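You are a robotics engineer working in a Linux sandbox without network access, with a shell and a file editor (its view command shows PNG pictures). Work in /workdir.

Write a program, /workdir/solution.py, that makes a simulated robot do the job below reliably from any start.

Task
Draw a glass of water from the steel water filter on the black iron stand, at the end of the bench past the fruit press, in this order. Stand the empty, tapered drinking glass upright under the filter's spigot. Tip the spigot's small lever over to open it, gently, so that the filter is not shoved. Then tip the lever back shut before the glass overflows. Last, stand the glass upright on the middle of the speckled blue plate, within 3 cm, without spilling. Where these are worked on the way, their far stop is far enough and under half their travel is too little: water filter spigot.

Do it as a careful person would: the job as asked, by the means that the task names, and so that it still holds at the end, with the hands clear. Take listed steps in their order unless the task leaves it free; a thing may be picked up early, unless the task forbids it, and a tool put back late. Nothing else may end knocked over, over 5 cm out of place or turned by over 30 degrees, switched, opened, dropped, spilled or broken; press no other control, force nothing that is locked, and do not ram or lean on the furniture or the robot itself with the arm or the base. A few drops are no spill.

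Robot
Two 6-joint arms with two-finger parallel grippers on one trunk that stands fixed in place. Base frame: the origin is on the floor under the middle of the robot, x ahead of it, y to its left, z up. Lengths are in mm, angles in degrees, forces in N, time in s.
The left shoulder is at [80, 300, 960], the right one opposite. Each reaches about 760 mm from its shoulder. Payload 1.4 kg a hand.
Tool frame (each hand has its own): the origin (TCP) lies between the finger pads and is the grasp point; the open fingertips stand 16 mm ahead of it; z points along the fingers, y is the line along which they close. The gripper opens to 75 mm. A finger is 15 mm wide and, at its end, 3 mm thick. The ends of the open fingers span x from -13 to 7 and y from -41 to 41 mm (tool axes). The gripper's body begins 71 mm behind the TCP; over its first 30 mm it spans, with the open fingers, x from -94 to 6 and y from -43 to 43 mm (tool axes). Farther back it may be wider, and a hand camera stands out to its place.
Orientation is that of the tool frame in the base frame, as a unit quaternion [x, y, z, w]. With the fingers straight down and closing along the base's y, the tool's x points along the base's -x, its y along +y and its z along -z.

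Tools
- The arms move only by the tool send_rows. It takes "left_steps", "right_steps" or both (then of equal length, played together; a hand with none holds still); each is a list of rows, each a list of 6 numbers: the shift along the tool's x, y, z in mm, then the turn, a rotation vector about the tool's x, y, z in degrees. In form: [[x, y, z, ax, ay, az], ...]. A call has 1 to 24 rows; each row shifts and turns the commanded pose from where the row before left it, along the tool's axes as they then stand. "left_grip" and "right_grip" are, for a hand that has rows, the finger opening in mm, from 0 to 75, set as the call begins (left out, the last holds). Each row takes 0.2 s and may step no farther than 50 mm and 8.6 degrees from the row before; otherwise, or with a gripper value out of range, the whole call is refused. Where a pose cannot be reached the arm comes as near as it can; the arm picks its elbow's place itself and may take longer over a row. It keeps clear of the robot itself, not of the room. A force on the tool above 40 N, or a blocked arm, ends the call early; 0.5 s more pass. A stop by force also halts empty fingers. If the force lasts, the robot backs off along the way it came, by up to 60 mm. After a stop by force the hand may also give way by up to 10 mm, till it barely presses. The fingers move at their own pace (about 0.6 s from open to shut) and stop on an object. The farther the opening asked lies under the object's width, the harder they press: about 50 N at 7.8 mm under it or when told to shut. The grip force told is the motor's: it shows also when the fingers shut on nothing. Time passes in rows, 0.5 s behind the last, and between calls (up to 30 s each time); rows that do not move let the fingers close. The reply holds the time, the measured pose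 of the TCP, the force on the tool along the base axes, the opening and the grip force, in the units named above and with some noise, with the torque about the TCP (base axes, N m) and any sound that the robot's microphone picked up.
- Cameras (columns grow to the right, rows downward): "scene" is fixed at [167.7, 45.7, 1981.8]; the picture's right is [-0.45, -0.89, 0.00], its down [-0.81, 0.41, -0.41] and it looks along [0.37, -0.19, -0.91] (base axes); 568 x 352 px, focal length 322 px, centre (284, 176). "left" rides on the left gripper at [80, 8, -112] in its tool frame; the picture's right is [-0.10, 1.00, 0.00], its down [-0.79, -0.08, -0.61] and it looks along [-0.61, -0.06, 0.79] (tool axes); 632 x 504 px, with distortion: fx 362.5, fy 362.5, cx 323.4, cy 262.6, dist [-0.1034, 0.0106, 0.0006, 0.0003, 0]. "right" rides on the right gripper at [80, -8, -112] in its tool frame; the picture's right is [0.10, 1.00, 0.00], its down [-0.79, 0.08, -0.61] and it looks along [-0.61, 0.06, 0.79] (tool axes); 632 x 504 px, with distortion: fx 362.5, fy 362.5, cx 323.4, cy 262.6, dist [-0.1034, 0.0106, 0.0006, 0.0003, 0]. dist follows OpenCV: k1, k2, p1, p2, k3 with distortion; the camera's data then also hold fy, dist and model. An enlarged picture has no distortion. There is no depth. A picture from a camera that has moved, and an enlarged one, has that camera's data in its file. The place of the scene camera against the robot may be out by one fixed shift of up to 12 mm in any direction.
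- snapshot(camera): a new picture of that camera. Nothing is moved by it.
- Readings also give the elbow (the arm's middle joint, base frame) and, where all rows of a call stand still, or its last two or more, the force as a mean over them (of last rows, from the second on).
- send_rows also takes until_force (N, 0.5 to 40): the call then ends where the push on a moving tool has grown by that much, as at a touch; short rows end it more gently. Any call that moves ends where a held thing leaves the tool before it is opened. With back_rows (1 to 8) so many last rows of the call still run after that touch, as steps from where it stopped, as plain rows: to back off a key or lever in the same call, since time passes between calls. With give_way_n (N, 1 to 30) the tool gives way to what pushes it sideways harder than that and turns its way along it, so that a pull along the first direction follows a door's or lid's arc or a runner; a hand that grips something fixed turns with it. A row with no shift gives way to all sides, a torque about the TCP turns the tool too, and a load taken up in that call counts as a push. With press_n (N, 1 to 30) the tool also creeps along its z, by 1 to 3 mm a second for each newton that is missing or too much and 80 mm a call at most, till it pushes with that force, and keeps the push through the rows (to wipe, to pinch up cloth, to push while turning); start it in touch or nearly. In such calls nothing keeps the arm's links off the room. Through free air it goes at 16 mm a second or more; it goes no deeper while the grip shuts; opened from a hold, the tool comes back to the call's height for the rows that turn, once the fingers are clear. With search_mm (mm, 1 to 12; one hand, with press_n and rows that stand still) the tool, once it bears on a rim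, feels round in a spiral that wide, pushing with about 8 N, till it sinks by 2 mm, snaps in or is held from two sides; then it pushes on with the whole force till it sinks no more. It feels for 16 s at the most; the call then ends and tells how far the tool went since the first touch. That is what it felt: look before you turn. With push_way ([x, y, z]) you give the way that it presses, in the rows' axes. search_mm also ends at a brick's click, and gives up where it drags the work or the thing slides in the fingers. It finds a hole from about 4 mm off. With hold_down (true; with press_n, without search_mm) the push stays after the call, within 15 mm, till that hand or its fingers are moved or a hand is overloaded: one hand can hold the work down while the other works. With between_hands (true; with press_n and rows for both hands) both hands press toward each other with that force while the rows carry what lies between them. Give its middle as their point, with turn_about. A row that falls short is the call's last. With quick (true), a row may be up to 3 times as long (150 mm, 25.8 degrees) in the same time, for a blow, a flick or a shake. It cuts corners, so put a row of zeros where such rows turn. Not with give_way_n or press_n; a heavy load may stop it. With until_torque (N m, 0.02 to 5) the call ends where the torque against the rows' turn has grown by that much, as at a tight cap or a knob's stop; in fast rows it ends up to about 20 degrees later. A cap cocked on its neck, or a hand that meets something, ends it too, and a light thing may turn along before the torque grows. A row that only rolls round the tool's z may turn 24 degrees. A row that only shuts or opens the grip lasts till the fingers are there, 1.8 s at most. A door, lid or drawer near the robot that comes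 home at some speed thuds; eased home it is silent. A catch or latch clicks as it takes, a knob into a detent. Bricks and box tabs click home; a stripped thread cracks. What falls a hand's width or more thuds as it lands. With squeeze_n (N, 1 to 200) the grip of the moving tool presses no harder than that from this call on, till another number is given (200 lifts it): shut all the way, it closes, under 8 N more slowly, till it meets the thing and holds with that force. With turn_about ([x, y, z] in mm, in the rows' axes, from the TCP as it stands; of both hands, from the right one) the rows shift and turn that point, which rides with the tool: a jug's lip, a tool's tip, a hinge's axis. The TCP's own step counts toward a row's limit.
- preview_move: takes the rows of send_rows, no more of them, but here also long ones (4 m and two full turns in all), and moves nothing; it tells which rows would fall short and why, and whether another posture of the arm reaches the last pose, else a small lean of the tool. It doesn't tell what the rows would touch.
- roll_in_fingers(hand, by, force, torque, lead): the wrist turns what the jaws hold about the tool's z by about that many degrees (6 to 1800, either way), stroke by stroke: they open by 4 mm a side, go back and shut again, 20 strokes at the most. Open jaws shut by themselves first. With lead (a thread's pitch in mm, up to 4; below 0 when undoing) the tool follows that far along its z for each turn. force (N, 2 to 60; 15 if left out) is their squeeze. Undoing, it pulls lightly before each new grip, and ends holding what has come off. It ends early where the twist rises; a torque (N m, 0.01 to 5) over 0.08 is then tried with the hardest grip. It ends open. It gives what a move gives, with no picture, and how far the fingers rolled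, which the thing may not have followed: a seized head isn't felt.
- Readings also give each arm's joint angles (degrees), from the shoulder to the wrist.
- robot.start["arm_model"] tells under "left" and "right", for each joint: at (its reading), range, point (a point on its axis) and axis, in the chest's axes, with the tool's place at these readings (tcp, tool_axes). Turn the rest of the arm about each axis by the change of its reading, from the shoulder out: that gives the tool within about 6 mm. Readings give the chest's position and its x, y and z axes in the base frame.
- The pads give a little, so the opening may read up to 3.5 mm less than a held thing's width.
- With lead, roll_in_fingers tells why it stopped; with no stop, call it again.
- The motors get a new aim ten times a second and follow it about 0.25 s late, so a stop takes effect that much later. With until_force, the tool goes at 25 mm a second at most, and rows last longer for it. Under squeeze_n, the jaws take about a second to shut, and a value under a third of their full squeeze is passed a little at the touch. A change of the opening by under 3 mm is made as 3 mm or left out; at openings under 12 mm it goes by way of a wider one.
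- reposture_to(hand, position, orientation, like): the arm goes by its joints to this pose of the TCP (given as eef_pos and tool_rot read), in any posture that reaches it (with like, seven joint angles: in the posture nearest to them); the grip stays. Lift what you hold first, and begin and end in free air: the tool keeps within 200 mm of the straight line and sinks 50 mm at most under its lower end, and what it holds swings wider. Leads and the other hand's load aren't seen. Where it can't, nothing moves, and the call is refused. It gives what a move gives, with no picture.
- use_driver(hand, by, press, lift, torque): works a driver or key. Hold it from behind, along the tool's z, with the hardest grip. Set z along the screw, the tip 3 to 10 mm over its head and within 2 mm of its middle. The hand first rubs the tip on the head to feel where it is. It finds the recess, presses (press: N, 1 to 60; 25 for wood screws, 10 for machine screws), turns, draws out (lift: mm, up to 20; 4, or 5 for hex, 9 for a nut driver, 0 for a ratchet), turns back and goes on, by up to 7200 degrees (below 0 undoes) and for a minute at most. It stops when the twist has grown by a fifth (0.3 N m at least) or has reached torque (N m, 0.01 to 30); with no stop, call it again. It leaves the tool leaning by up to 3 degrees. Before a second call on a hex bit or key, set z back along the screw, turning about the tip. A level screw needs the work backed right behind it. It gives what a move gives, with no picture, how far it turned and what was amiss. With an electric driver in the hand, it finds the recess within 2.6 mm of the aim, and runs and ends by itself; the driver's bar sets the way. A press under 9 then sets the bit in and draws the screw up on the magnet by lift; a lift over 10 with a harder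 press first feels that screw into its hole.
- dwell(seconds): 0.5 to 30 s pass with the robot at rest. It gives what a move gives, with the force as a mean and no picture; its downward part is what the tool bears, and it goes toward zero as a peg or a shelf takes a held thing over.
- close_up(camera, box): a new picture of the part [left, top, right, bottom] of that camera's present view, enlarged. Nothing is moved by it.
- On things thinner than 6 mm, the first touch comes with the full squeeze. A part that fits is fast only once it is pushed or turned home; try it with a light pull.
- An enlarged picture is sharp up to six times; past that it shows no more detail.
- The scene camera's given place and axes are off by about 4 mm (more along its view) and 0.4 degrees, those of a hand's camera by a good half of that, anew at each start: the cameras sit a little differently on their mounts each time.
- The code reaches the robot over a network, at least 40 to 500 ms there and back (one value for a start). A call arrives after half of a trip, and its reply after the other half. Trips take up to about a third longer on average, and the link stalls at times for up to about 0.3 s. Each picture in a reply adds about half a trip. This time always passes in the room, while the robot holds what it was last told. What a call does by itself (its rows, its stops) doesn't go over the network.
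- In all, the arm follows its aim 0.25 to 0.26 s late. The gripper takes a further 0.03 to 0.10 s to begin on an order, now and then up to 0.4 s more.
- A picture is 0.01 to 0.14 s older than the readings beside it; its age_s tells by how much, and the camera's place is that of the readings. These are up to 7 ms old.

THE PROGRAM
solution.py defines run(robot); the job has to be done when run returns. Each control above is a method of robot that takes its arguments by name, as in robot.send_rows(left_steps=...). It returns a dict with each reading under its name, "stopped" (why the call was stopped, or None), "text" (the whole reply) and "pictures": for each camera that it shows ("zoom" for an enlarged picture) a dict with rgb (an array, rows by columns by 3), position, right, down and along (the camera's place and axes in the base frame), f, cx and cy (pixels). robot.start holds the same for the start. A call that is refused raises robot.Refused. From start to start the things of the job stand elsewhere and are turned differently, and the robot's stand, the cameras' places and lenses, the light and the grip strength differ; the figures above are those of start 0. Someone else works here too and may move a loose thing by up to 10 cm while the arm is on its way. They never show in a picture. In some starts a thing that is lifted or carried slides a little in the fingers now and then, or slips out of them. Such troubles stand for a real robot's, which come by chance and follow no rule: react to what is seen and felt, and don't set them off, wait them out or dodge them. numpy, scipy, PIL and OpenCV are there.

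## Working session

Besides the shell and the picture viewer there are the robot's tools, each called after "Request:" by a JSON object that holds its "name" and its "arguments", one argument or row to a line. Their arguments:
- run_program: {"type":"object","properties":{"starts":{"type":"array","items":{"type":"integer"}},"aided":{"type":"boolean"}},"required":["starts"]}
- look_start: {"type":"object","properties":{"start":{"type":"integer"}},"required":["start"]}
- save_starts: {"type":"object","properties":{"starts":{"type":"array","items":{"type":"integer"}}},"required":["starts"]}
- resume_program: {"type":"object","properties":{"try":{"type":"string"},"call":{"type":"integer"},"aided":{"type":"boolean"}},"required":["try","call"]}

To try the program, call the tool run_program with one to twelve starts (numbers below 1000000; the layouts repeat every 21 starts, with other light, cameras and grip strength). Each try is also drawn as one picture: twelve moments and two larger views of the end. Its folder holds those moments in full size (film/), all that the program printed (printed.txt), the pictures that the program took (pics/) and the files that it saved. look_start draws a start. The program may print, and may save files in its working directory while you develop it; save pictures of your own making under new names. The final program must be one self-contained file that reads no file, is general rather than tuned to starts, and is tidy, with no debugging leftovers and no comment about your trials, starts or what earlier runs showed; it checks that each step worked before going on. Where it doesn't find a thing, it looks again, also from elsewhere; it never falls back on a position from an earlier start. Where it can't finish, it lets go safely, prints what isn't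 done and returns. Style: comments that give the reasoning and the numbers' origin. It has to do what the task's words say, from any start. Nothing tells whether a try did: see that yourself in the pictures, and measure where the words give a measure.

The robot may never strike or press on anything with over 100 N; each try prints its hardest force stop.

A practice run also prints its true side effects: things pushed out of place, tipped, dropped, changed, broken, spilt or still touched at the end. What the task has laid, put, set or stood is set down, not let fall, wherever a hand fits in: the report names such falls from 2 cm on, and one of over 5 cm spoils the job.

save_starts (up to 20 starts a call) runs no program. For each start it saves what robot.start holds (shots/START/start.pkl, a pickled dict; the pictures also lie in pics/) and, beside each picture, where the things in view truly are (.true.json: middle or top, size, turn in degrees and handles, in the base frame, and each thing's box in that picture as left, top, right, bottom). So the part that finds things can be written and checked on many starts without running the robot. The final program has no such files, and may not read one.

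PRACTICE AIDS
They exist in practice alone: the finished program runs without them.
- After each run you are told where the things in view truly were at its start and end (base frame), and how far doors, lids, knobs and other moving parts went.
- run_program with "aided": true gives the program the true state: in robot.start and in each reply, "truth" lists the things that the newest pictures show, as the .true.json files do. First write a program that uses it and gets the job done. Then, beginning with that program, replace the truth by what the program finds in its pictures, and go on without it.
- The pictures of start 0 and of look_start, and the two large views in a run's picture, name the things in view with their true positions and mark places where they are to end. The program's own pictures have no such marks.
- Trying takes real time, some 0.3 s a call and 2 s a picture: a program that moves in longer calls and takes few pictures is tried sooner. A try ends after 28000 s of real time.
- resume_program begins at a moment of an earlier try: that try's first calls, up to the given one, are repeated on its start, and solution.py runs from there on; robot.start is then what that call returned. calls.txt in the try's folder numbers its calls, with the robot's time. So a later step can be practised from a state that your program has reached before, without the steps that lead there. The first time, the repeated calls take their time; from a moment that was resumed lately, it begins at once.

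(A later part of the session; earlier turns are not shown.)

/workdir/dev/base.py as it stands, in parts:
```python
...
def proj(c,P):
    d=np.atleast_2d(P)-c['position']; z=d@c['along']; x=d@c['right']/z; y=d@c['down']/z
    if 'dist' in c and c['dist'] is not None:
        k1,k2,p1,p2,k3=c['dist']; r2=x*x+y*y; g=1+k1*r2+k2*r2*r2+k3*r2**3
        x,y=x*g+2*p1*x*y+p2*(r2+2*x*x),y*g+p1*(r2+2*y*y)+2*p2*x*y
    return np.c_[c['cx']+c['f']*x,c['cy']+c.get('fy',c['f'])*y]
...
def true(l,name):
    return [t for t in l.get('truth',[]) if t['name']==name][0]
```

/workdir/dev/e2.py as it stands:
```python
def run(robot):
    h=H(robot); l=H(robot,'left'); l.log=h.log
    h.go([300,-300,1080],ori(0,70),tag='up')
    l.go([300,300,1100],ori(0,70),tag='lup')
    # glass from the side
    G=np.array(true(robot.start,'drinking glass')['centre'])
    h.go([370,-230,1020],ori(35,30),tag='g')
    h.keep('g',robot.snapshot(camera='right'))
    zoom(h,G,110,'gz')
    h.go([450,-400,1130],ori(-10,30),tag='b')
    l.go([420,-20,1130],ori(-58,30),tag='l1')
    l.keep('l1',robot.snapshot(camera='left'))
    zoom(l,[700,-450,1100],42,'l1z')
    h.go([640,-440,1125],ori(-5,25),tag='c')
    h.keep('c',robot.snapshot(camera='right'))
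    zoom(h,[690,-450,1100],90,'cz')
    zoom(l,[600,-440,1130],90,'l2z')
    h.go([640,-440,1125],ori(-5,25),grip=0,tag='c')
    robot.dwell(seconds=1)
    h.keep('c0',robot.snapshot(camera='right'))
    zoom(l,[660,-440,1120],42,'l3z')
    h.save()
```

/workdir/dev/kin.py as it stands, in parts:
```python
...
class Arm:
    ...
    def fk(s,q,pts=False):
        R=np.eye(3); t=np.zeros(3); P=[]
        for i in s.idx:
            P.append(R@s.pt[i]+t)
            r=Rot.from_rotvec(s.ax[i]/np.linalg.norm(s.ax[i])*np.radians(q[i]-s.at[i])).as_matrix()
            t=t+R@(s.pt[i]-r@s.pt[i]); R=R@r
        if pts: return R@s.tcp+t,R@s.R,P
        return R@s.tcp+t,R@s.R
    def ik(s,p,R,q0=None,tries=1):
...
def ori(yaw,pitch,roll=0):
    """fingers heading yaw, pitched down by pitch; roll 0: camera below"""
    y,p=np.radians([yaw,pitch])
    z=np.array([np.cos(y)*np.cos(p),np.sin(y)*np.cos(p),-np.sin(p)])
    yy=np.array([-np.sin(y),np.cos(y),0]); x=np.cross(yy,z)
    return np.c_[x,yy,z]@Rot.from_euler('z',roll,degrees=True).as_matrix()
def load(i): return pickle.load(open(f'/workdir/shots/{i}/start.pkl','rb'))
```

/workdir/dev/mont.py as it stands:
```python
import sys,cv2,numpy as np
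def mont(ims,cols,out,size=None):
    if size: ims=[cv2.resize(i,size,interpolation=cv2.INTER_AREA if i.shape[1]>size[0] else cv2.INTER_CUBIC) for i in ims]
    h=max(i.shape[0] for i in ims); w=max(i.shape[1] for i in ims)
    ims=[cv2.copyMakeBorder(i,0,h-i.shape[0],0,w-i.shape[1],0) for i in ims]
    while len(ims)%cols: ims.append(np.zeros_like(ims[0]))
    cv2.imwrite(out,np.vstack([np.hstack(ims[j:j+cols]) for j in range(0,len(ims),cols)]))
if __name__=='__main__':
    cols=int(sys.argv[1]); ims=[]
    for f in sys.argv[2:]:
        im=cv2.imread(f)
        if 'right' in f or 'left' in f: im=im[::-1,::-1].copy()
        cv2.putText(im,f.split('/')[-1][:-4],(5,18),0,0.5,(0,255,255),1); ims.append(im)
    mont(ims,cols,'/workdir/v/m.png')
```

```bash
cd /workdir; cut -c1-130 runs/006_start0/printed.txt | head -46
```

```text
up t 1.6 cmd [ 300. -300. 1080.] err [-0.9 -1.5 -2.3] rot [-0.1  0.7 -0.1] F [-2.3, 0.2, -3.6] w 74.9 0.0 q [-0.3, -11.0, 0.0, 91.
b t 3.8 cmd [ 450. -400. 1130.] err [-3.4 -0.8  3.6] rot [-0.5  0.1 -0. ] F [-2.0, 1.8, -1.0] w 74.9 0.0 q [-17.0, -17.4, 0.0, 110
c t 5.5 cmd [ 630. -450. 1125.] err [-0.8  1.7 -2. ] rot [ 0.1 -0.  -0.3] F [-9.9, 4.1, -4.8] w 74.9 0.0 q [-19.4, 22.9, 0.0, 75.1
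dwell t 6.7 cmd [ 630. -450. 1125.] err [-0.7  1.3 -0.2] rot [ 0.1 -0.2 -0.3] F [-5.5, 2.8, -2.7] w 74.9 0.0 q [-19.4, 22.9, 0.0, 
dwell t 7.8 cmd [ 630. -450. 1125.] err [-0.7  1.3 -0.2] rot [ 0.1 -0.2 -0.5] F [-4.1, 2.5, -1.8] w 74.9 0.0 q [-19.4, 22.9, 0.0, 
dwell t 9.1 cmd [ 630. -450. 1125.] err [-0.6  1.2 -0.1] rot [ 0.1 -0.2 -0.5] F [-5.6, 2.3, -1.7] w 74.9 0.1 q [-19.4, 22.9, 0.0, 
zero t 10.0 cmd [ 630. -450. 1125.] err [-0.6  1.2 -0.1] rot [ 0.1 -0.2 -0.5] F [-4.8, 2.4, -2.4] w 74.9 0.1 q [-19.4, 22.9, 0.0, 
zero t 10.9 cmd [ 630. -450. 1125.] err [-0.6  1.1  0. ] rot [ 0.  -0.3 -0.4] F [-3.8, 2.0, -2.1] w 74.9 0.2 q [-19.4, 23.0, 0.0, 
ax2 t 11.8 cmd [ 630. -450. 1127.] err [-0.5  1.2  1.3] rot [ 0.  -0.4 -0.3] F [-4.5, 2.4, -2.4] w 74.9 0.0 q [-19.4, 23.0, 0.0, 7
ax2 t 13.0 cmd [ 630. -450. 1129.] err [-0.4  1.3  1.4] rot [ 0.  -0.5 -0.4] F [-1.8, 1.1, -1.6] w 74.9 0.2 q [-19.4, 23.0, 0.0, 7
ax2 t 14.2 cmd [ 630. -450. 1131.] err [-0.7  1.1  0.5] rot [ 0.  -0.3 -0.4] F [-4.8, 2.9, -2.3] w 74.9 0.1 q [-19.4, 23.1, 0.0, 7
ax2 t 15.4 cmd [ 630. -450. 1133.] err [-0.2  1.3  2.3] rot [ 0.  -0.4 -0.4] F [-5.9, 1.4, -2.6] w 74.9 0.1 q [-19.4, 23.2, 0.0, 7
ax2 t 16.6 cmd [ 630. -450. 1131.] err [-0.3  1.1  4.3] rot [ 0.  -0.5 -0.4] F [-1.6, 0.7, -0.3] w 74.9 0.0 q [-19.4, 23.2, 0.0, 7
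ax2 t 17.8 cmd [ 630. -450. 1129.] err [-0.3  1.4  5.3] rot [ 0.  -0.4 -0.3] F [-1.1, 0.2, 0.0] w 74.9 0.2 q [-19.4, 23.2, 0.0, 72
ax2 t 19.0 cmd [ 630. -450. 1127.] err [-0.6  1.6  4.6] rot [ 0.2 -0.2 -0.4] F [-3.7, 2.0, 0.3] w 74.9 0.1 q [-19.4, 23.3, 0.0, 72
ax2 t 20.2 cmd [ 630. -450. 1125.] err [-0.5  1.5  3.3] rot [ 0.2 -0.  -0.3] F [1.6, 0.4, 2.2] w 74.9 0.0 q [-19.4, 23.2, 0.0, 73.
ax2 t 21.4 cmd [ 630. -450. 1123.] err [-0.1  1.2  2.7] rot [ 0.2 -0.  -0.4] F [1.2, -0.4, 3.3] w 74.9 0.1 q [-19.4, 23.2, 0.0, 74
ax2 t 22.6 cmd [ 630. -450. 1121.] err [-0.2  1.6  4.2] rot [ 0.2 -0.  -0.3] F [2.6, -0.8, 2.1] w 74.9 0.1 q [-19.4, 23.2, 0.0, 74
ax2 t 23.9 cmd [ 630. -450. 1123.] err [-0.2  1.7  2.1] rot [ 0.2 -0.  -0.3] F [-1.0, 0.2, 0.7] w 74.9 0.0 q [-19.4, 23.2, 0.0, 74
ax2 t 25.1 cmd [ 630. -450. 1125.] err [-0.3  1.2  0.1] rot [ 0.2 -0.  -0.3] F [-2.9, 1.0, -1.3] w 74.9 0.0 q [-19.4, 23.2, 0.0, 7
ax1 t 26.3 cmd [ 630. -448. 1125.] err [0.  0.5 0.2] rot [ 0.1 -0.  -0.2] F [0.2, 0.1, -0.5] w 74.9 0.1 q [-19.3, 23.2, 0.0, 74.2,
ax1 t 27.2 cmd [ 630. -446. 1125.] err [ 0.4 -0.6  0.1] rot [ 0.2 -0.  -0.1] F [1.6, -1.2, 1.4] w 74.9 0.1 q [-19.2, 23.2, 0.0, 74
ax1 t 28.1 cmd [ 630. -444. 1125.] err [ 0.8 -0.9  0. ] rot [ 0.1 -0.  -0.2] F [2.1, -0.9, 1.2] w 74.9 0.0 q [-19.0, 23.2, 0.0, 74
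ax1 t 29.0 cmd [ 630. -442. 1125.] err [ 1.  -0.5 -2.1] rot [ 0.2  0.3 -0.1] F [3.8, -2.2, 1.6] w 74.9 0.1 q [-18.7, 23.2, 0.0, 74
ax1 t 29.9 cmd [ 630. -444. 1125.] err [ 1.1  0.2 -2.5] rot [ 0.2  0.3 -0.1] F [-2.8, -0.2, -1.5] w 74.9 0.1 q [-18.8, 23.2, 0.0, 
ax1 t 30.8 cmd [ 630. -446. 1125.] err [ 0.4  0.8 -2.4] rot [ 0.2  0.3 -0.3] F [-2.2, 1.2, -0.8] w 74.9 0.1 q [-19.0, 23.2, 0.0, 7
ax1 t 31.7 cmd [ 630. -448. 1125.] err [ 0.3  2.5 -2.2] rot [ 0.2  0.3 -0.3] F [-1.7, 0.8, -1.7] w 74.9 0.0 q [-19.0, 23.2, 0.0, 7
ax1 t 32.6 cmd [ 630. -450. 1125.] err [ 0.   2.1 -1.1] rot [ 0.2  0.1 -0.3] F [-4.7, 2.1, -2.1] w 74.9 0.1 q [-19.3, 23.2, 0.0, 7
ax1 t 33.5 cmd [ 630. -452. 1125.] err [-0.3  2.6  0.1] rot [ 0.2 -0.  -0.3] F [-4.5, 2.7, -2.5] w 74.9 0.0 q [-19.5, 23.2, 0.0, 7
ax1 t 34.4 cmd [ 630. -454. 1125.] err [-0.8  2.5  1.5] rot [ 0.1 -0.2 -0.3] F [-7.8, 3.8, -5.1] w 74.9 0.0 q [-19.8, 23.3, 0.0, 7
ax1 t 35.3 cmd [ 630. -452. 1125.] err [-0.7  1.1  1.9] rot [ 0.1 -0.2 -0.3] F [-3.7, 1.6, -1.7] w 74.9 0.1 q [-19.7, 23.2, 0.0, 7
ax1 t 36.2 cmd [ 630. -450. 1125.] err [-0.4  0.2  1.7] rot [ 0.2 -0.2 -0.3] F [-3.1, 0.9, -0.9] w 74.9 0.0 q [-19.6, 23.2, 0.0, 7
ax0 t 37.1 cmd [ 632. -450. 1125.] err [-1.9  0.6  2.2] rot [ 0.1 -0.3 -0.2] F [-5.6, 1.6, -2.6] w 74.9 0.1 q [-19.6, 23.3, 0.0, 7
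ax0 t 38.0 cmd [ 634. -450. 1125.] err [-1.2  0.1  3.2] rot [ 0.  -0.5 -0.3] F [-5.5, 2.2, -1.9] w 74.9 0.0 q [-19.5, 23.9, 0.0, 7
ax0 t 38.9 cmd [ 636. -450. 1125.] err [-1.3 -0.7  4.2] rot [ 0.  -0.5 -0.3] F [-7.1, 0.9, -3.0] w 74.9 0.0 q [-19.5, 24.4, 0.0, 7
ax0 t 39.8 cmd [ 638. -450. 1125.] err [-1.8 -0.7  3.1] rot [ 0.  -0.5 -0.3] F [-6.8, 1.5, -2.7] w 74.9 0.0 q [-19.4, 24.8, 0.0, 7
ax0 t 40.7 cmd [ 636. -450. 1125.] err [ 0.  -0.6  3.5] rot [ 0.1 -0.5 -0.1] F [3.7, -2.2, 2.7] w 74.9 0.1 q [-19.4, 24.7, 0.0, 71
ax0 t 41.6 cmd [ 634. -450. 1125.] err [ 1.3 -0.3 -0.2] rot [ 0.2 -0.  -0.1] F [2.4, -1.4, 1.3] w 74.9 0.1 q [-19.4, 24.7, 0.0, 72
ax0 t 42.5 cmd [ 632. -450. 1125.] err [ 2.3 -1.4 -4.6] rot [ 0.4  0.5 -0.1] F [7.6, -2.4, 2.7] w 74.9 0.0 q [-19.6, 24.6, 0.0, 72
ax0 t 43.5 cmd [ 630. -450. 1125.] err [ 3.4 -1.1 -6.7] rot [ 0.5  0.7 -0.3] F [4.9, -1.8, 2.3] w 74.9 0.1 q [-19.6, 24.5, 0.0, 73
ax0 t 44.4 cmd [ 628. -450. 1125.] err [ 2.7 -0.9 -7.4] rot [ 0.5  0.8 -0.3] F [0.6, -0.1, -0.5] w 74.9 0.1 q [-19.7, 24.0, 0.0, 7
ax0 t 45.3 cmd [ 626. -450. 1125.] err [ 2.9  0.3 -7.4] rot [ 0.5  1.  -0.3] F [5.4, -2.3, 1.8] w 74.9 0.0 q [-19.6, 23.5, 0.0, 74
ax0 t 46.2 cmd [ 628. -450. 1125.] err [ 0.9  0.1 -7.6] rot [ 0.5  1.  -0.3] F [2.2, -0.9, 0.7] w 74.9 0.1 q [-19.6, 23.5, 0.0, 74
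ax0 t 47.1 cmd [ 630. -450. 1125.] err [-0.6  0.8 -7.6] rot [ 0.6  1.  -0.2] F [-2.4, 0.3, -2.7] w 74.9 0.2 q [-19.5, 23.5, 0.0, 7
{'stopped': None, 'text': 'right hand would fall short: row 1 (row 1: the arm is stretched; short by 190.0 mm and 0.0 degrees; no 
low t 49.0 cmd [ 520. -350. 1000.] err [ 1.6 -1.8 -1.5] rot [0.2 0.4 0.4] F [7.4, -1.9, 1.3] w 74.9 0.0 q [-9.1, 2.1, 0.0, 120.7, 
```

```bash
cd /workdir/dev; python3 -c "
from kin import *
import re
np.set_printoptions(precision=2,suppress=True,linewidth=150,floatmode='fixed')
A=Arm(load(0),'right')
log=[(t,l) for t,l in pickle.load(open('../runs/006_start0/log.pkl','rb')) if t!='z']
lines=[l for l in open('../runs/006_start0/printed.txt') if ' cmd ' in l]
for (t,l),s in list(zip(log,lines))[2:44]:
    c=np.array([float(v) for v in re.search(r'cmd \[(.*?)\]',s).group(1).split()])
    q=np.array(l['right_joint angles']); p=np.array(l['right_eef_pos']); R=Rot.from_quat(l['right_tool_rot']).as_matrix()
    qm,_=A.ik(p,R,q); qc,_=A.ik(c,ori(0,15),q)
    print(t,c,'qm',qm[A.idx],'off',(qc-qm)[A.idx], 'fkerr',np.abs(A.fk(q)[0]-p).max().round(1))
"

```

```text
c [ 630.00 -450.00 1125.00] qm [-19.37  22.94  75.04   7.80  71.61  -4.97] off [-0.26  0.47 -1.18  0.81 -0.54 -0.30] fkerr 0.3
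dwell [ 630.00 -450.00 1125.00] qm [-19.43  22.95  74.75   7.91  71.54  -4.93] off [-0.20  0.45 -0.89  0.70 -0.47 -0.34] fkerr 0.5
dwell [ 630.00 -450.00 1125.00] qm [-19.37  22.92  74.81   7.87  71.76  -4.89] off [-0.26  0.49 -0.95  0.74 -0.69 -0.38] fkerr 0.5
dwell [ 630.00 -450.00 1125.00] qm [-19.38  22.95  74.74   7.90  71.75  -4.89] off [-0.25  0.46 -0.87  0.70 -0.68 -0.38] fkerr 0.4
zero [ 630.00 -450.00 1125.00] qm [-19.38  22.95  74.74   7.90  71.75  -4.89] off [-0.25  0.46 -0.87  0.70 -0.68 -0.38] fkerr 0.4
zero [ 630.00 -450.00 1125.00] qm [-19.41  22.92  74.83   7.75  71.64  -4.96] off [-0.21  0.48 -0.97  0.85 -0.57 -0.31] fkerr 0.6
ax2 [ 630.00 -450.00 1127.00] qm [-19.46  23.03  73.99   8.44  71.43  -4.98] off [-0.17  0.44 -0.66  0.65 -0.36 -0.29] fkerr 0.7
ax2 [ 630.00 -450.00 1129.00] qm [-19.39  23.02  73.61   8.71  71.65  -4.90] off [-0.24  0.51 -0.83  0.86 -0.58 -0.37] fkerr 0.3
ax2 [ 630.00 -450.00 1131.00] qm [-19.42  23.09  73.11   9.31  71.63  -4.97] off [-0.21  0.51 -0.89  0.75 -0.56 -0.30] fkerr 0.3
ax2 [ 630.00 -450.00 1133.00] qm [-19.38  23.29  72.03  10.12  71.67  -4.93] off [-0.25  0.38 -0.37  0.43 -0.60 -0.34] fkerr 0.3
ax2 [ 630.00 -450.00 1131.00] qm [-19.41  23.23  72.19   9.92  71.63  -4.91] off [-0.22  0.37  0.03  0.14 -0.56 -0.36] fkerr 0.3
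ax2 [ 630.00 -450.00 1129.00] qm [-19.42  23.26  72.29   9.90  71.46  -4.97] off [-0.20  0.27  0.49 -0.33 -0.39 -0.30] fkerr 0.3
ax2 [ 630.00 -450.00 1127.00] qm [-19.37  23.14  72.93   9.53  71.67  -4.82] off [-0.26  0.32  0.39 -0.44 -0.60 -0.45] fkerr 0.3
ax2 [ 630.00 -450.00 1125.00] qm [-19.42  23.20  73.46   9.13  71.47  -4.92] off [-0.21  0.21  0.41 -0.53 -0.40 -0.35] fkerr 0.2
ax2 [ 630.00 -450.00 1123.00] qm [-19.39  23.20  74.05   8.52  71.67  -4.88] off [-0.24  0.15  0.35 -0.39 -0.60 -0.39] fkerr 0.3
ax2 [ 630.00 -450.00 1121.00] qm [-19.40  23.17  74.21   8.41  71.50  -4.91] off [-0.23  0.13  0.72 -0.76 -0.43 -0.36] fkerr 0.4
ax2 [ 630.00 -450.00 1123.00] qm [-19.39  23.16  74.25   8.38  71.51  -4.91] off [-0.24  0.19  0.15 -0.26 -0.44 -0.36] fkerr 0.5
ax2 [ 630.00 -450.00 1125.00] qm [-19.45  23.18  74.22   8.40  71.44  -4.92] off [-0.18  0.23 -0.35  0.21 -0.38 -0.35] fkerr 0.4
ax1 [ 630.00 -448.00 1125.00] qm [-19.30  23.15  74.23   8.40  71.52  -4.97] off [-0.09  0.09 -0.12  0.11 -0.22 -0.23] fkerr 0.6
ax1 [ 630.00 -446.00 1125.00] qm [-19.21  23.20  74.20   8.39  71.52  -4.88] off [ 0.07 -0.12  0.16  0.01  0.02 -0.25] fkerr 0.2
ax1 [ 630.00 -444.00 1125.00] qm [-18.95  23.12  74.34   8.30  71.86  -4.87] off [ 0.05 -0.21  0.26  0.01 -0.09 -0.19] fkerr 0.4
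ax1 [ 630.00 -442.00 1125.00] qm [-18.67  23.12  74.54   8.42  72.07  -4.83] off [ 0.01 -0.37  0.29 -0.20 -0.06 -0.16] fkerr 0.4
ax1 [ 630.00 -444.00 1125.00] qm [-18.82  23.24  74.46   8.39  71.92  -4.87] off [-0.08 -0.33  0.13 -0.08 -0.15 -0.19] fkerr 0.3
ax1 [ 630.00 -446.00 1125.00] qm [-18.96  23.15  74.55   8.38  71.94  -4.89] off [-0.18 -0.08 -0.20  0.03 -0.40 -0.24] fkerr 0.3
ax1 [ 630.00 -448.00 1125.00] qm [-19.01  23.16  74.50   8.43  71.90  -4.90] off [-0.38  0.08 -0.39  0.07 -0.60 -0.30] fkerr 0.1
ax1 [ 630.00 -450.00 1125.00] qm [-19.32  23.23  74.28   8.44  71.59  -4.94] off [-0.31  0.18 -0.42  0.17 -0.52 -0.33] fkerr 0.2
ax1 [ 630.00 -452.00 1125.00] qm [-19.52  23.23  74.15   8.42  71.37  -4.95] off [-0.35  0.35 -0.53  0.28 -0.54 -0.39] fkerr 0.4
ax1 [ 630.00 -454.00 1125.00] qm [-19.77  23.21  73.99   8.44  71.21  -5.03] off [-0.34  0.54 -0.62  0.36 -0.61 -0.38] fkerr 0.3
ax1 [ 630.00 -452.00 1125.00] qm [-19.69  23.20  73.92   8.52  71.29  -5.01] off [-0.18  0.38 -0.31  0.19 -0.45 -0.33] fkerr 0.2
ax1 [ 630.00 -450.00 1125.00] qm [-19.59  23.20  73.97   8.47  71.30  -4.91] off [-0.04  0.21 -0.10  0.13 -0.23 -0.36] fkerr 0.4
ax0 [ 632.00 -450.00 1125.00] qm [-19.54  23.26  73.85   8.44  71.27  -4.96] off [-0.00  0.62 -0.65  0.36 -0.12 -0.29] fkerr 0.8
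ax0 [ 634.00 -450.00 1125.00] qm [-19.46  23.85  72.94   8.58  71.42  -4.95] off [-0.00  0.50 -0.41  0.41 -0.19 -0.27] fkerr 0.3
ax0 [ 636.00 -450.00 1125.00] qm [-19.47  24.40  71.92   9.05  71.41  -4.95] off [ 0.10  0.43 -0.07  0.14 -0.10 -0.25] fkerr 0.3
ax0 [ 638.00 -450.00 1125.00] qm [-19.41  24.72  71.71   8.93  71.47  -4.93] off [ 0.12  0.59 -0.55  0.46 -0.08 -0.24] fkerr 0.4
ax0 [ 636.00 -450.00 1125.00] qm [-19.46  24.71  71.62   9.04  71.26  -4.97] off [ 0.08  0.11  0.23  0.14  0.05 -0.22] fkerr 0.5
ax0 [ 634.00 -450.00 1125.00] qm [-19.45  24.66  72.18   8.98  71.29  -4.95] off [-0.01 -0.31  0.35  0.01 -0.05 -0.27] fkerr 0.3
ax0 [ 632.00 -450.00 1125.00] qm [-19.61  24.72  72.57   9.14  71.16  -5.03] off [ 0.07 -0.85  0.63 -0.34 -0.01 -0.22] fkerr 0.4
ax0 [ 630.00 -450.00 1125.00] qm [-19.57  24.49  73.24   8.85  71.35  -4.89] off [-0.06 -1.09  0.63 -0.24 -0.28 -0.38] fkerr 0.5
ax0 [ 628.00 -450.00 1125.00] qm [-19.65  23.92  74.08   8.76  71.29  -4.97] off [-0.07 -0.97  0.44 -0.34 -0.30 -0.33] fkerr 0.3
ax0 [ 626.00 -450.00 1125.00] qm [-19.57  23.48  74.56   8.88  71.38  -5.00] off [-0.23 -1.00  0.61 -0.63 -0.48 -0.32] fkerr 0.2
ax0 [ 628.00 -450.00 1125.00] qm [-19.60  23.50  74.59   8.84  71.36  -5.00] off [-0.12 -0.55 -0.06 -0.42 -0.37 -0.29] fkerr 0.8
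ax0 [ 630.00 -450.00 1125.00] qm [-19.54  23.59  74.45   8.89  71.25  -5.02] off [-0.08 -0.18 -0.58 -0.29 -0.18 -0.26] fkerr 0.8
```

```bash
cd /workdir; python3 -c "
import cv2,numpy as np,pickle
log=pickle.load(open('runs/005_start2/log.pkl','rb'))
P={t:list(l['pictures'].values())[0] for t,l in log if l.get('pictures')}
a=P['gz']['rgb'][::-1,::-1,::-1][30:380,230:470]
b=P['l1z']['rgb'][::-1,::-1,::-1][20:250,200:410]
c=P['l3z']['rgb'][::-1,::-1,::-1][0:230,300:510]
f=lambda i,s:cv2.resize((255*(i/255.)**0.6).astype('uint8'),None,fx=s,fy=s,interpolation=cv2.INTER_CUBIC)
import sys; sys.path.insert(0,'dev')
from mont import mont
mont([cv2.resize(a,None,fx=2.6,fy=2.6,interpolation=cv2.INTER_CUBIC),f(b,3),f(c,3)],3,'v/m.png')
for t in P: print(t,{k:v for k,v in P[t].items() if k!='rgb'})
"

```

```text
g {'position': array([ 262.5, -313.7, 1007.8]), 'right': array([-0.608 ,  0.7903, -0.0766]), 'down': array([-0.1482, -0.0183,  0.9888]), 'along': array([0.78  , 0.6125, 0.1282]), 'f': 362.5, 'cx': 323.4, 'cy': 262.6, 'fy': 362.5, 'dist': array([-0.1034,  0.0106,  0.0006,  0.0003,  0.    ]), 'model': 'radial', 'age_s': 0.022}
gz {'position': array([ 262.5, -313.7, 1007.8]), 'right': array([-0.608 ,  0.7903, -0.0765]), 'down': array([-0.1482, -0.0183,  0.9888]), 'along': array([0.78  , 0.6125, 0.1282]), 'f': 789.0, 'cx': 279.2, 'cy': 456.7, 'age_s': 0.025}
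l1 {'position': array([ 350.7,  102. , 1118. ]), 'right': array([0.8633, 0.4978, 0.0831]), 'down': array([-0.1335,  0.0665,  0.9888]), 'along': array([ 0.4867, -0.8647,  0.124 ]), 'f': 362.5, 'cx': 323.4, 'cy': 262.6, 'fy': 362.5, 'dist': array([-0.1034,  0.0106,  0.0006,  0.0003,  0.    ]), 'model': 'radial', 'age_s': 0.04}
l1z {'position': array([ 350.7,  102. , 1118. ]), 'right': array([0.8634, 0.4978, 0.0831]), 'down': array([-0.1336,  0.0666,  0.9888]), 'along': array([ 0.4867, -0.8647,  0.1241]), 'f': 2138.3, 'cx': 234.7, 'cy': 595.4, 'age_s': 0.03}
c {'position': array([ 503. , -435.8, 1101.6]), 'right': array([ 0.0505,  0.995 , -0.0866]), 'down': array([-0.2281,  0.096 ,  0.9689]), 'along': array([ 0.9723, -0.0292,  0.2318]), 'f': 362.5, 'cx': 323.4, 'cy': 262.6, 'fy': 362.5, 'dist': array([-0.1034,  0.0106,  0.0006,  0.0003,  0.    ]), 'model': 'radial', 'age_s': 0.036}
cz {'position': array([ 503. , -435.9, 1101.7]), 'right': array([ 0.0506,  0.995 , -0.0866]), 'down': array([-0.2281,  0.096 ,  0.9689]), 'along': array([ 0.9723, -0.0292,  0.2319]), 'f': 974.9, 'cx': 345.7, 'cy': 503.2, 'age_s': 0.019}
l2z {'position': array([ 350.8,  101.8, 1118.1]), 'right': array([0.8635, 0.4974, 0.0834]), 'down': array([-0.1341,  0.0671,  0.9887]), 'along': array([ 0.4862, -0.8649,  0.1247]), 'f': 986.7, 'cx': 411.2, 'cy': 353.2, 'age_s': 0.032}
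c0 {'position': array([ 503.4, -436.2, 1101.2]), 'right': array([ 0.0479,  0.995 , -0.088 ]), 'down': array([-0.224 ,  0.0965,  0.9698]), 'along': array([ 0.9734, -0.0267,  0.2276]), 'f': 362.5, 'cx': 323.4, 'cy': 262.6, 'fy': 362.5, 'dist': array([-0.1034,  0.0106,  0.0006,  0.0003,  0.    ]), 'model': 'radial', 'age_s': 0.018}
l3z {'position': array([ 350.8,  101.6, 1118.3]), 'right': array([0.8637, 0.497 , 0.0837]), 'down': array([-0.1347,  0.0676,  0.9886]), 'along': array([ 0.4857, -0.8651,  0.1254]), 'f': 2156.9, 'cx': 327.5, 'cy': 519.6, 'age_s': 0.038}
```

View /workdir/v/m.png

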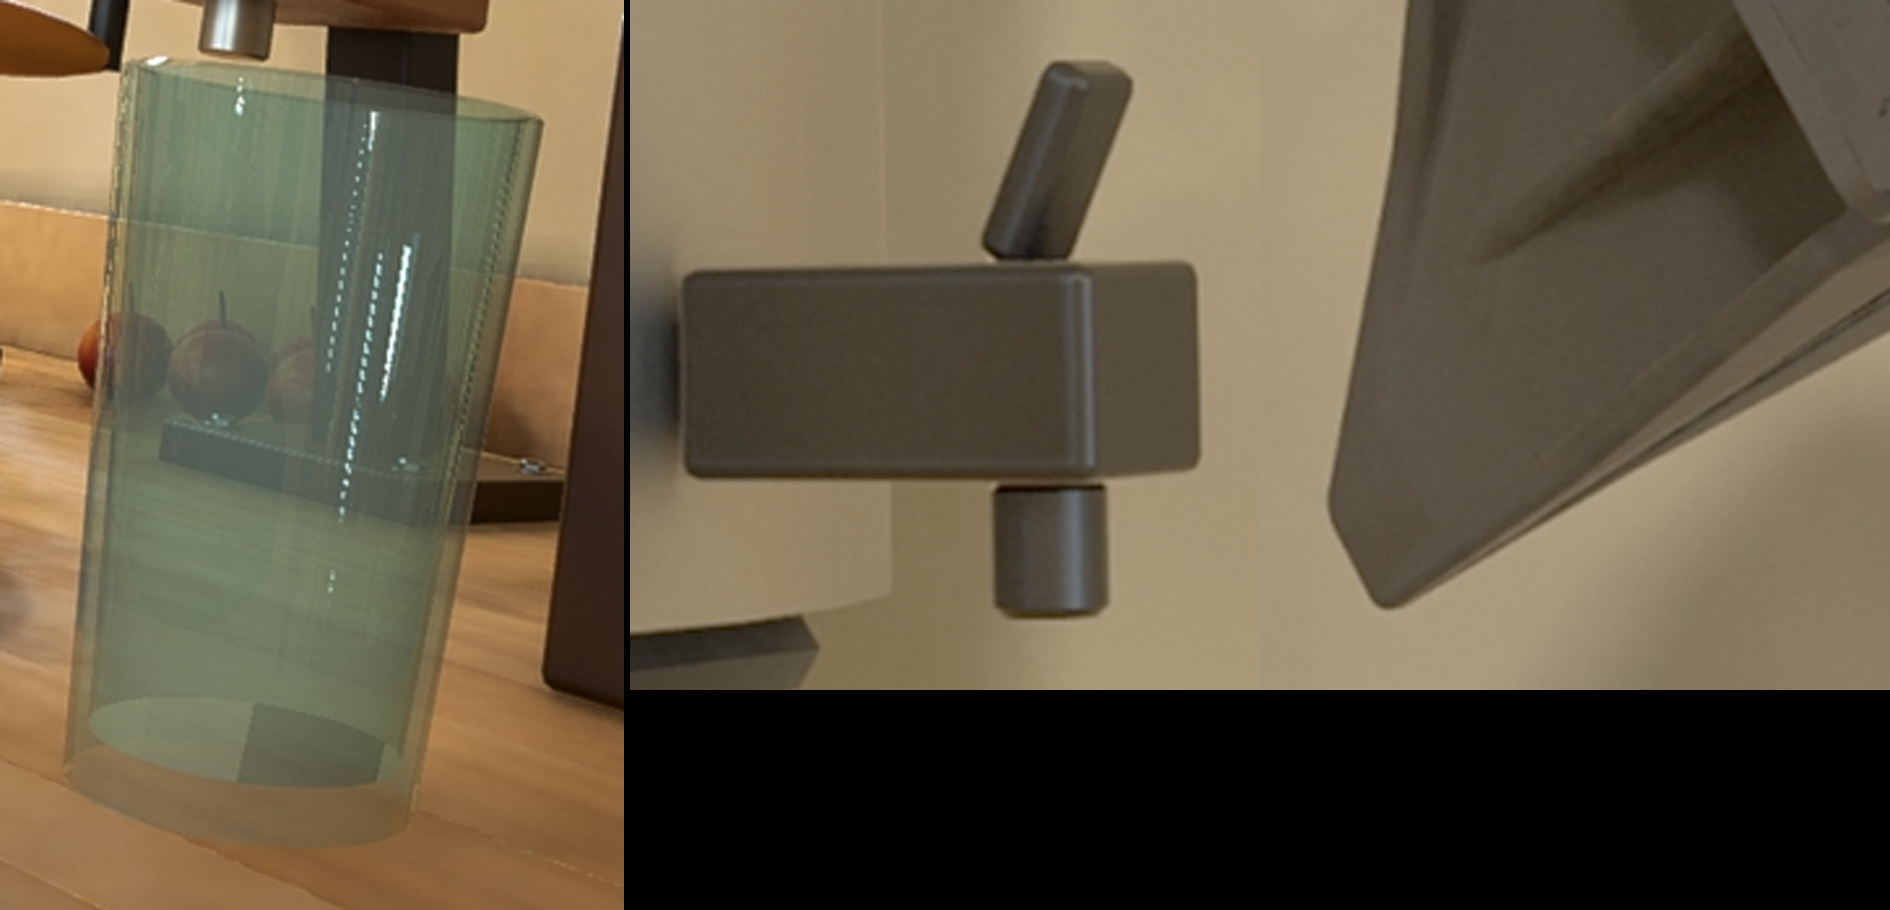

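```bash
cd /workdir/dev; cat > t1.py <<'EOF'
from kin import *
from base import proj
from mont import mont
import cv2,json
ims=[]
for i in range(40):
    s=load(i); c=s['pictures']['scene']
    g=[t for t in json.load(open(f'../shots/{i}/pics/000_scene.true.json'))['things'] if t['name']=='drinking glass'][0]['centre']
    u=proj(c,g)[0].astype(int)
    im=c['rgb'].astype(np.float32)
    L=np.log(cv2.GaussianBlur(im,(0,0),0.7)+12)
    F=L[...,1]-L[...,0]
    cr=lambda a:cv2.resize(cv2.getRectSubPix(a,(70,70),(float(u[0]),float(u[1]))),(160,160),interpolation=cv2.INTER_CUBIC)
    a=cr(c['rgb'][:,:,::-1].copy()); f=cr(F); f=np.clip((f-np.median(f))*500+70,0,255).astype('uint8')
    cv2.putText(a,str(i),(2,14),0,0.5,(0,255,255),1)
    ims.append(np.hstack([a,cv2.cvtColor(f,cv2.COLOR_GRAY2BGR)]))
mont(ims,5,'../v/m.png')
EOF
python3 t1.py
```

```text
(no output)
```

View /workdir/v/m.png

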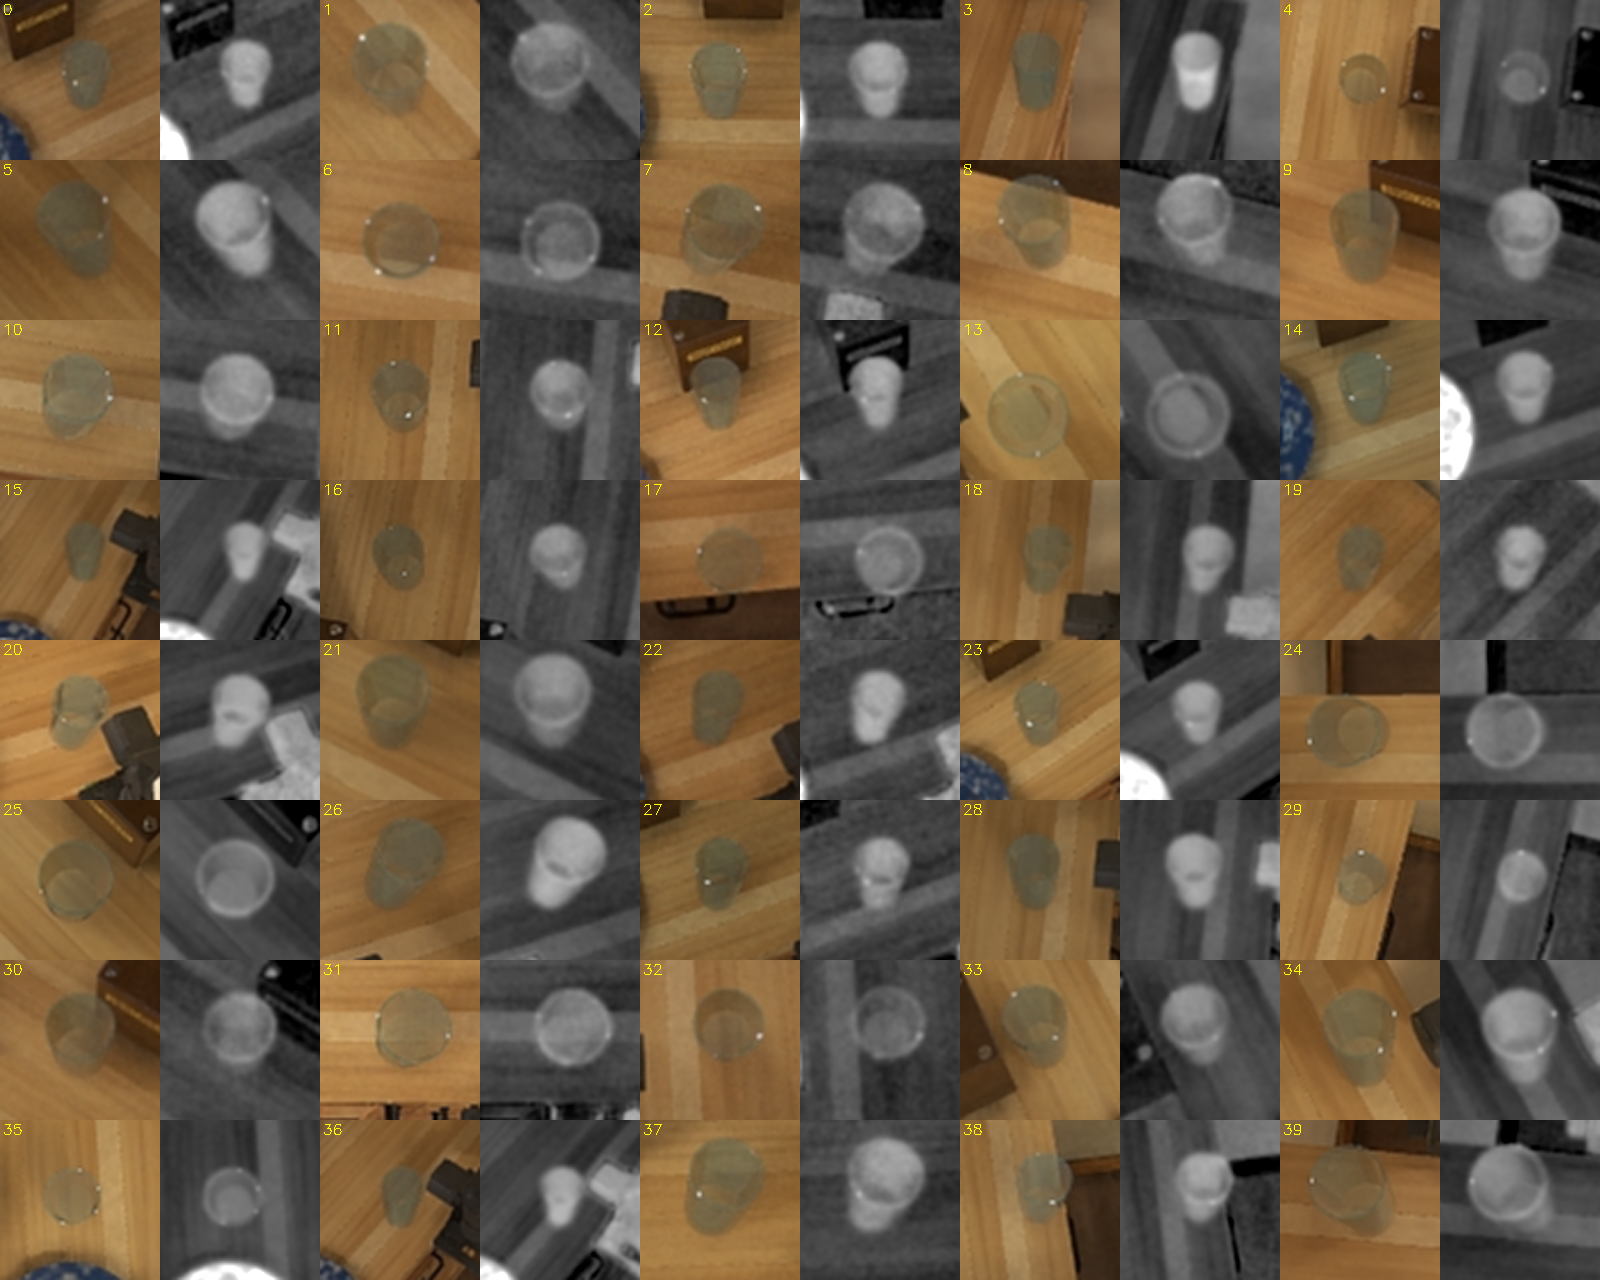

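```bash
cd /workdir/dev; cat > t2.py <<'EOF'
from kin import *
from base import proj
from mont import mont
import cv2,json
ims=[]
for i in (0,1,2,3,17,5):
    s=load(i); c=s['pictures']['right']
    p=np.array(s['right_eef_pos']); R=Rot.from_quat(s['right_tool_rot']).as_matrix()
    im=(255*(c['rgb'][:,:,::-1]/255.)**0.7).astype('uint8')
    print(i,(R.T@(c['position']-p)).round(1),(R.T@c['along']).round(3),c['f'],c['cx'],c['cy'],c['dist'])
    for sg in (1,-1):
        for P in ([7,37.5,16],[-4,37.5,16],[6,37.5,-71],[-94,37.5,-71],[0,37.5,0],[6,43,-71]):
            u=proj(c,p+R@(np.array(P)*[1,sg,1]))[0]; cv2.circle(im,tuple(int(round(v)) for v in u),2,(0,255,0),-1)
    ims.append(im)
mont(ims,3,'../v/m.png')
EOF
python3 t2.py
```

```text
0 [  79.4   -7.  -112.2] [-0.6  0.1  0.8] 362.5 323.4 262.6 [-0.1  0.   0.   0.   0. ]
1 [  80.    -7.1 -112.5] [-0.6  0.1  0.8] 362.5 323.4 262.6 [-0.1  0.   0.   0.   0. ]
2 [  79.3   -8.2 -112.3] [-0.6  0.1  0.8] 362.5 323.4 262.6 [-0.1  0.   0.   0.   0. ]
3 [  80.4   -8.2 -112.2] [-0.6  0.1  0.8] 362.5 323.4 262.6 [-0.1  0.   0.   0.   0. ]
17 [  79.3   -7.  -112.3] [-0.6  0.1  0.8] 362.5 323.4 262.6 [-0.1  0.   0.   0.   0. ]
5 [  78.9   -8.  -112.2] [-0.6  0.1  0.8] 362.5 323.4 262.6 [-0.1  0.   0.   0.   0. ]
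```

View /workdir/v/m.png

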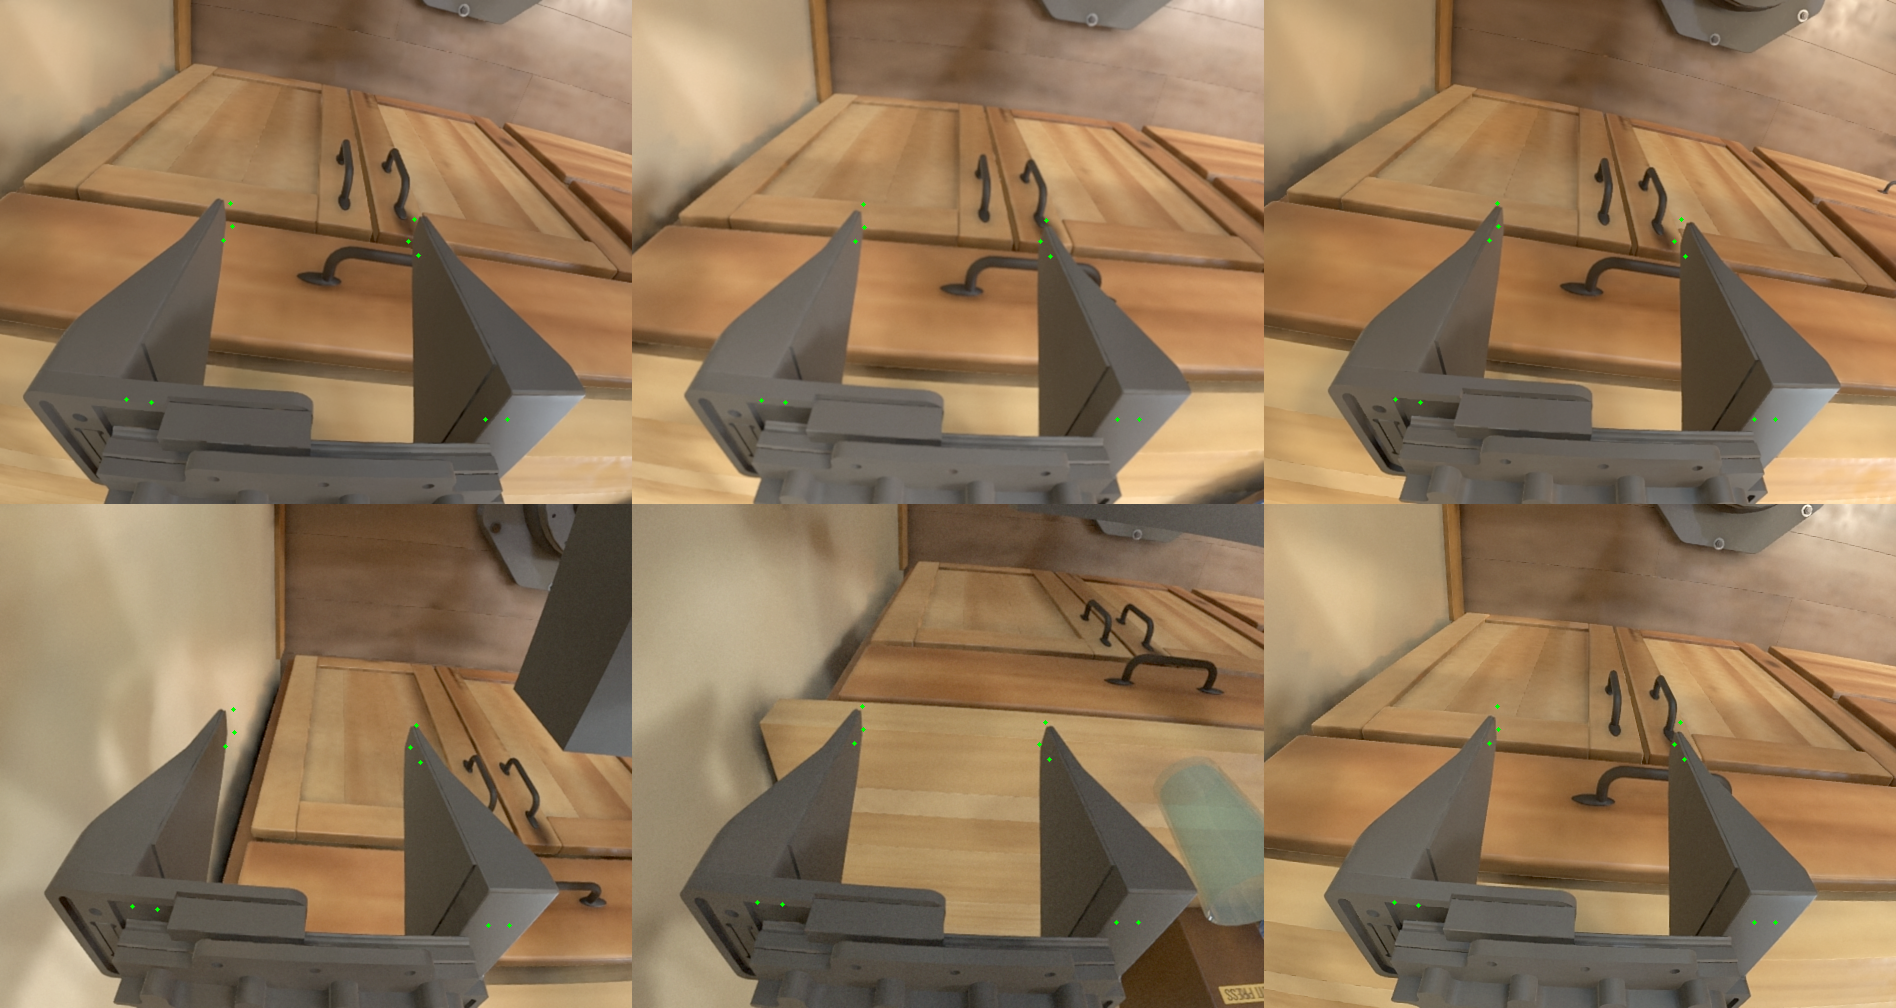

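```bash
cd /workdir/dev; cat > t3.py <<'EOF'
from kin import *
import cv2
c=load(17)['pictures']['right']
im=(255*(c['rgb'][:,:,::-1]/255.)**0.7).astype('uint8')[190:460,30:580]
im=cv2.resize(im,None,fx=3,fy=3,interpolation=cv2.INTER_CUBIC)
for x in range(50,580,50): cv2.line(im,((x-30)*3+1,0),((x-30)*3+1,12),(0,0,255)); cv2.putText(im,str(x),((x-30)*3,25),0,0.5,(0,0,255))
for y in range(200,460,50): cv2.line(im,(0,(y-190)*3+1),(12,(y-190)*3+1),(0,0,255)); cv2.putText(im,str(y),(14,(y-190)*3),0,0.5,(0,0,255))
cv2.imwrite('../v/m.png',im)
EOF
python3 t3.py
```

```text
(no output)
```

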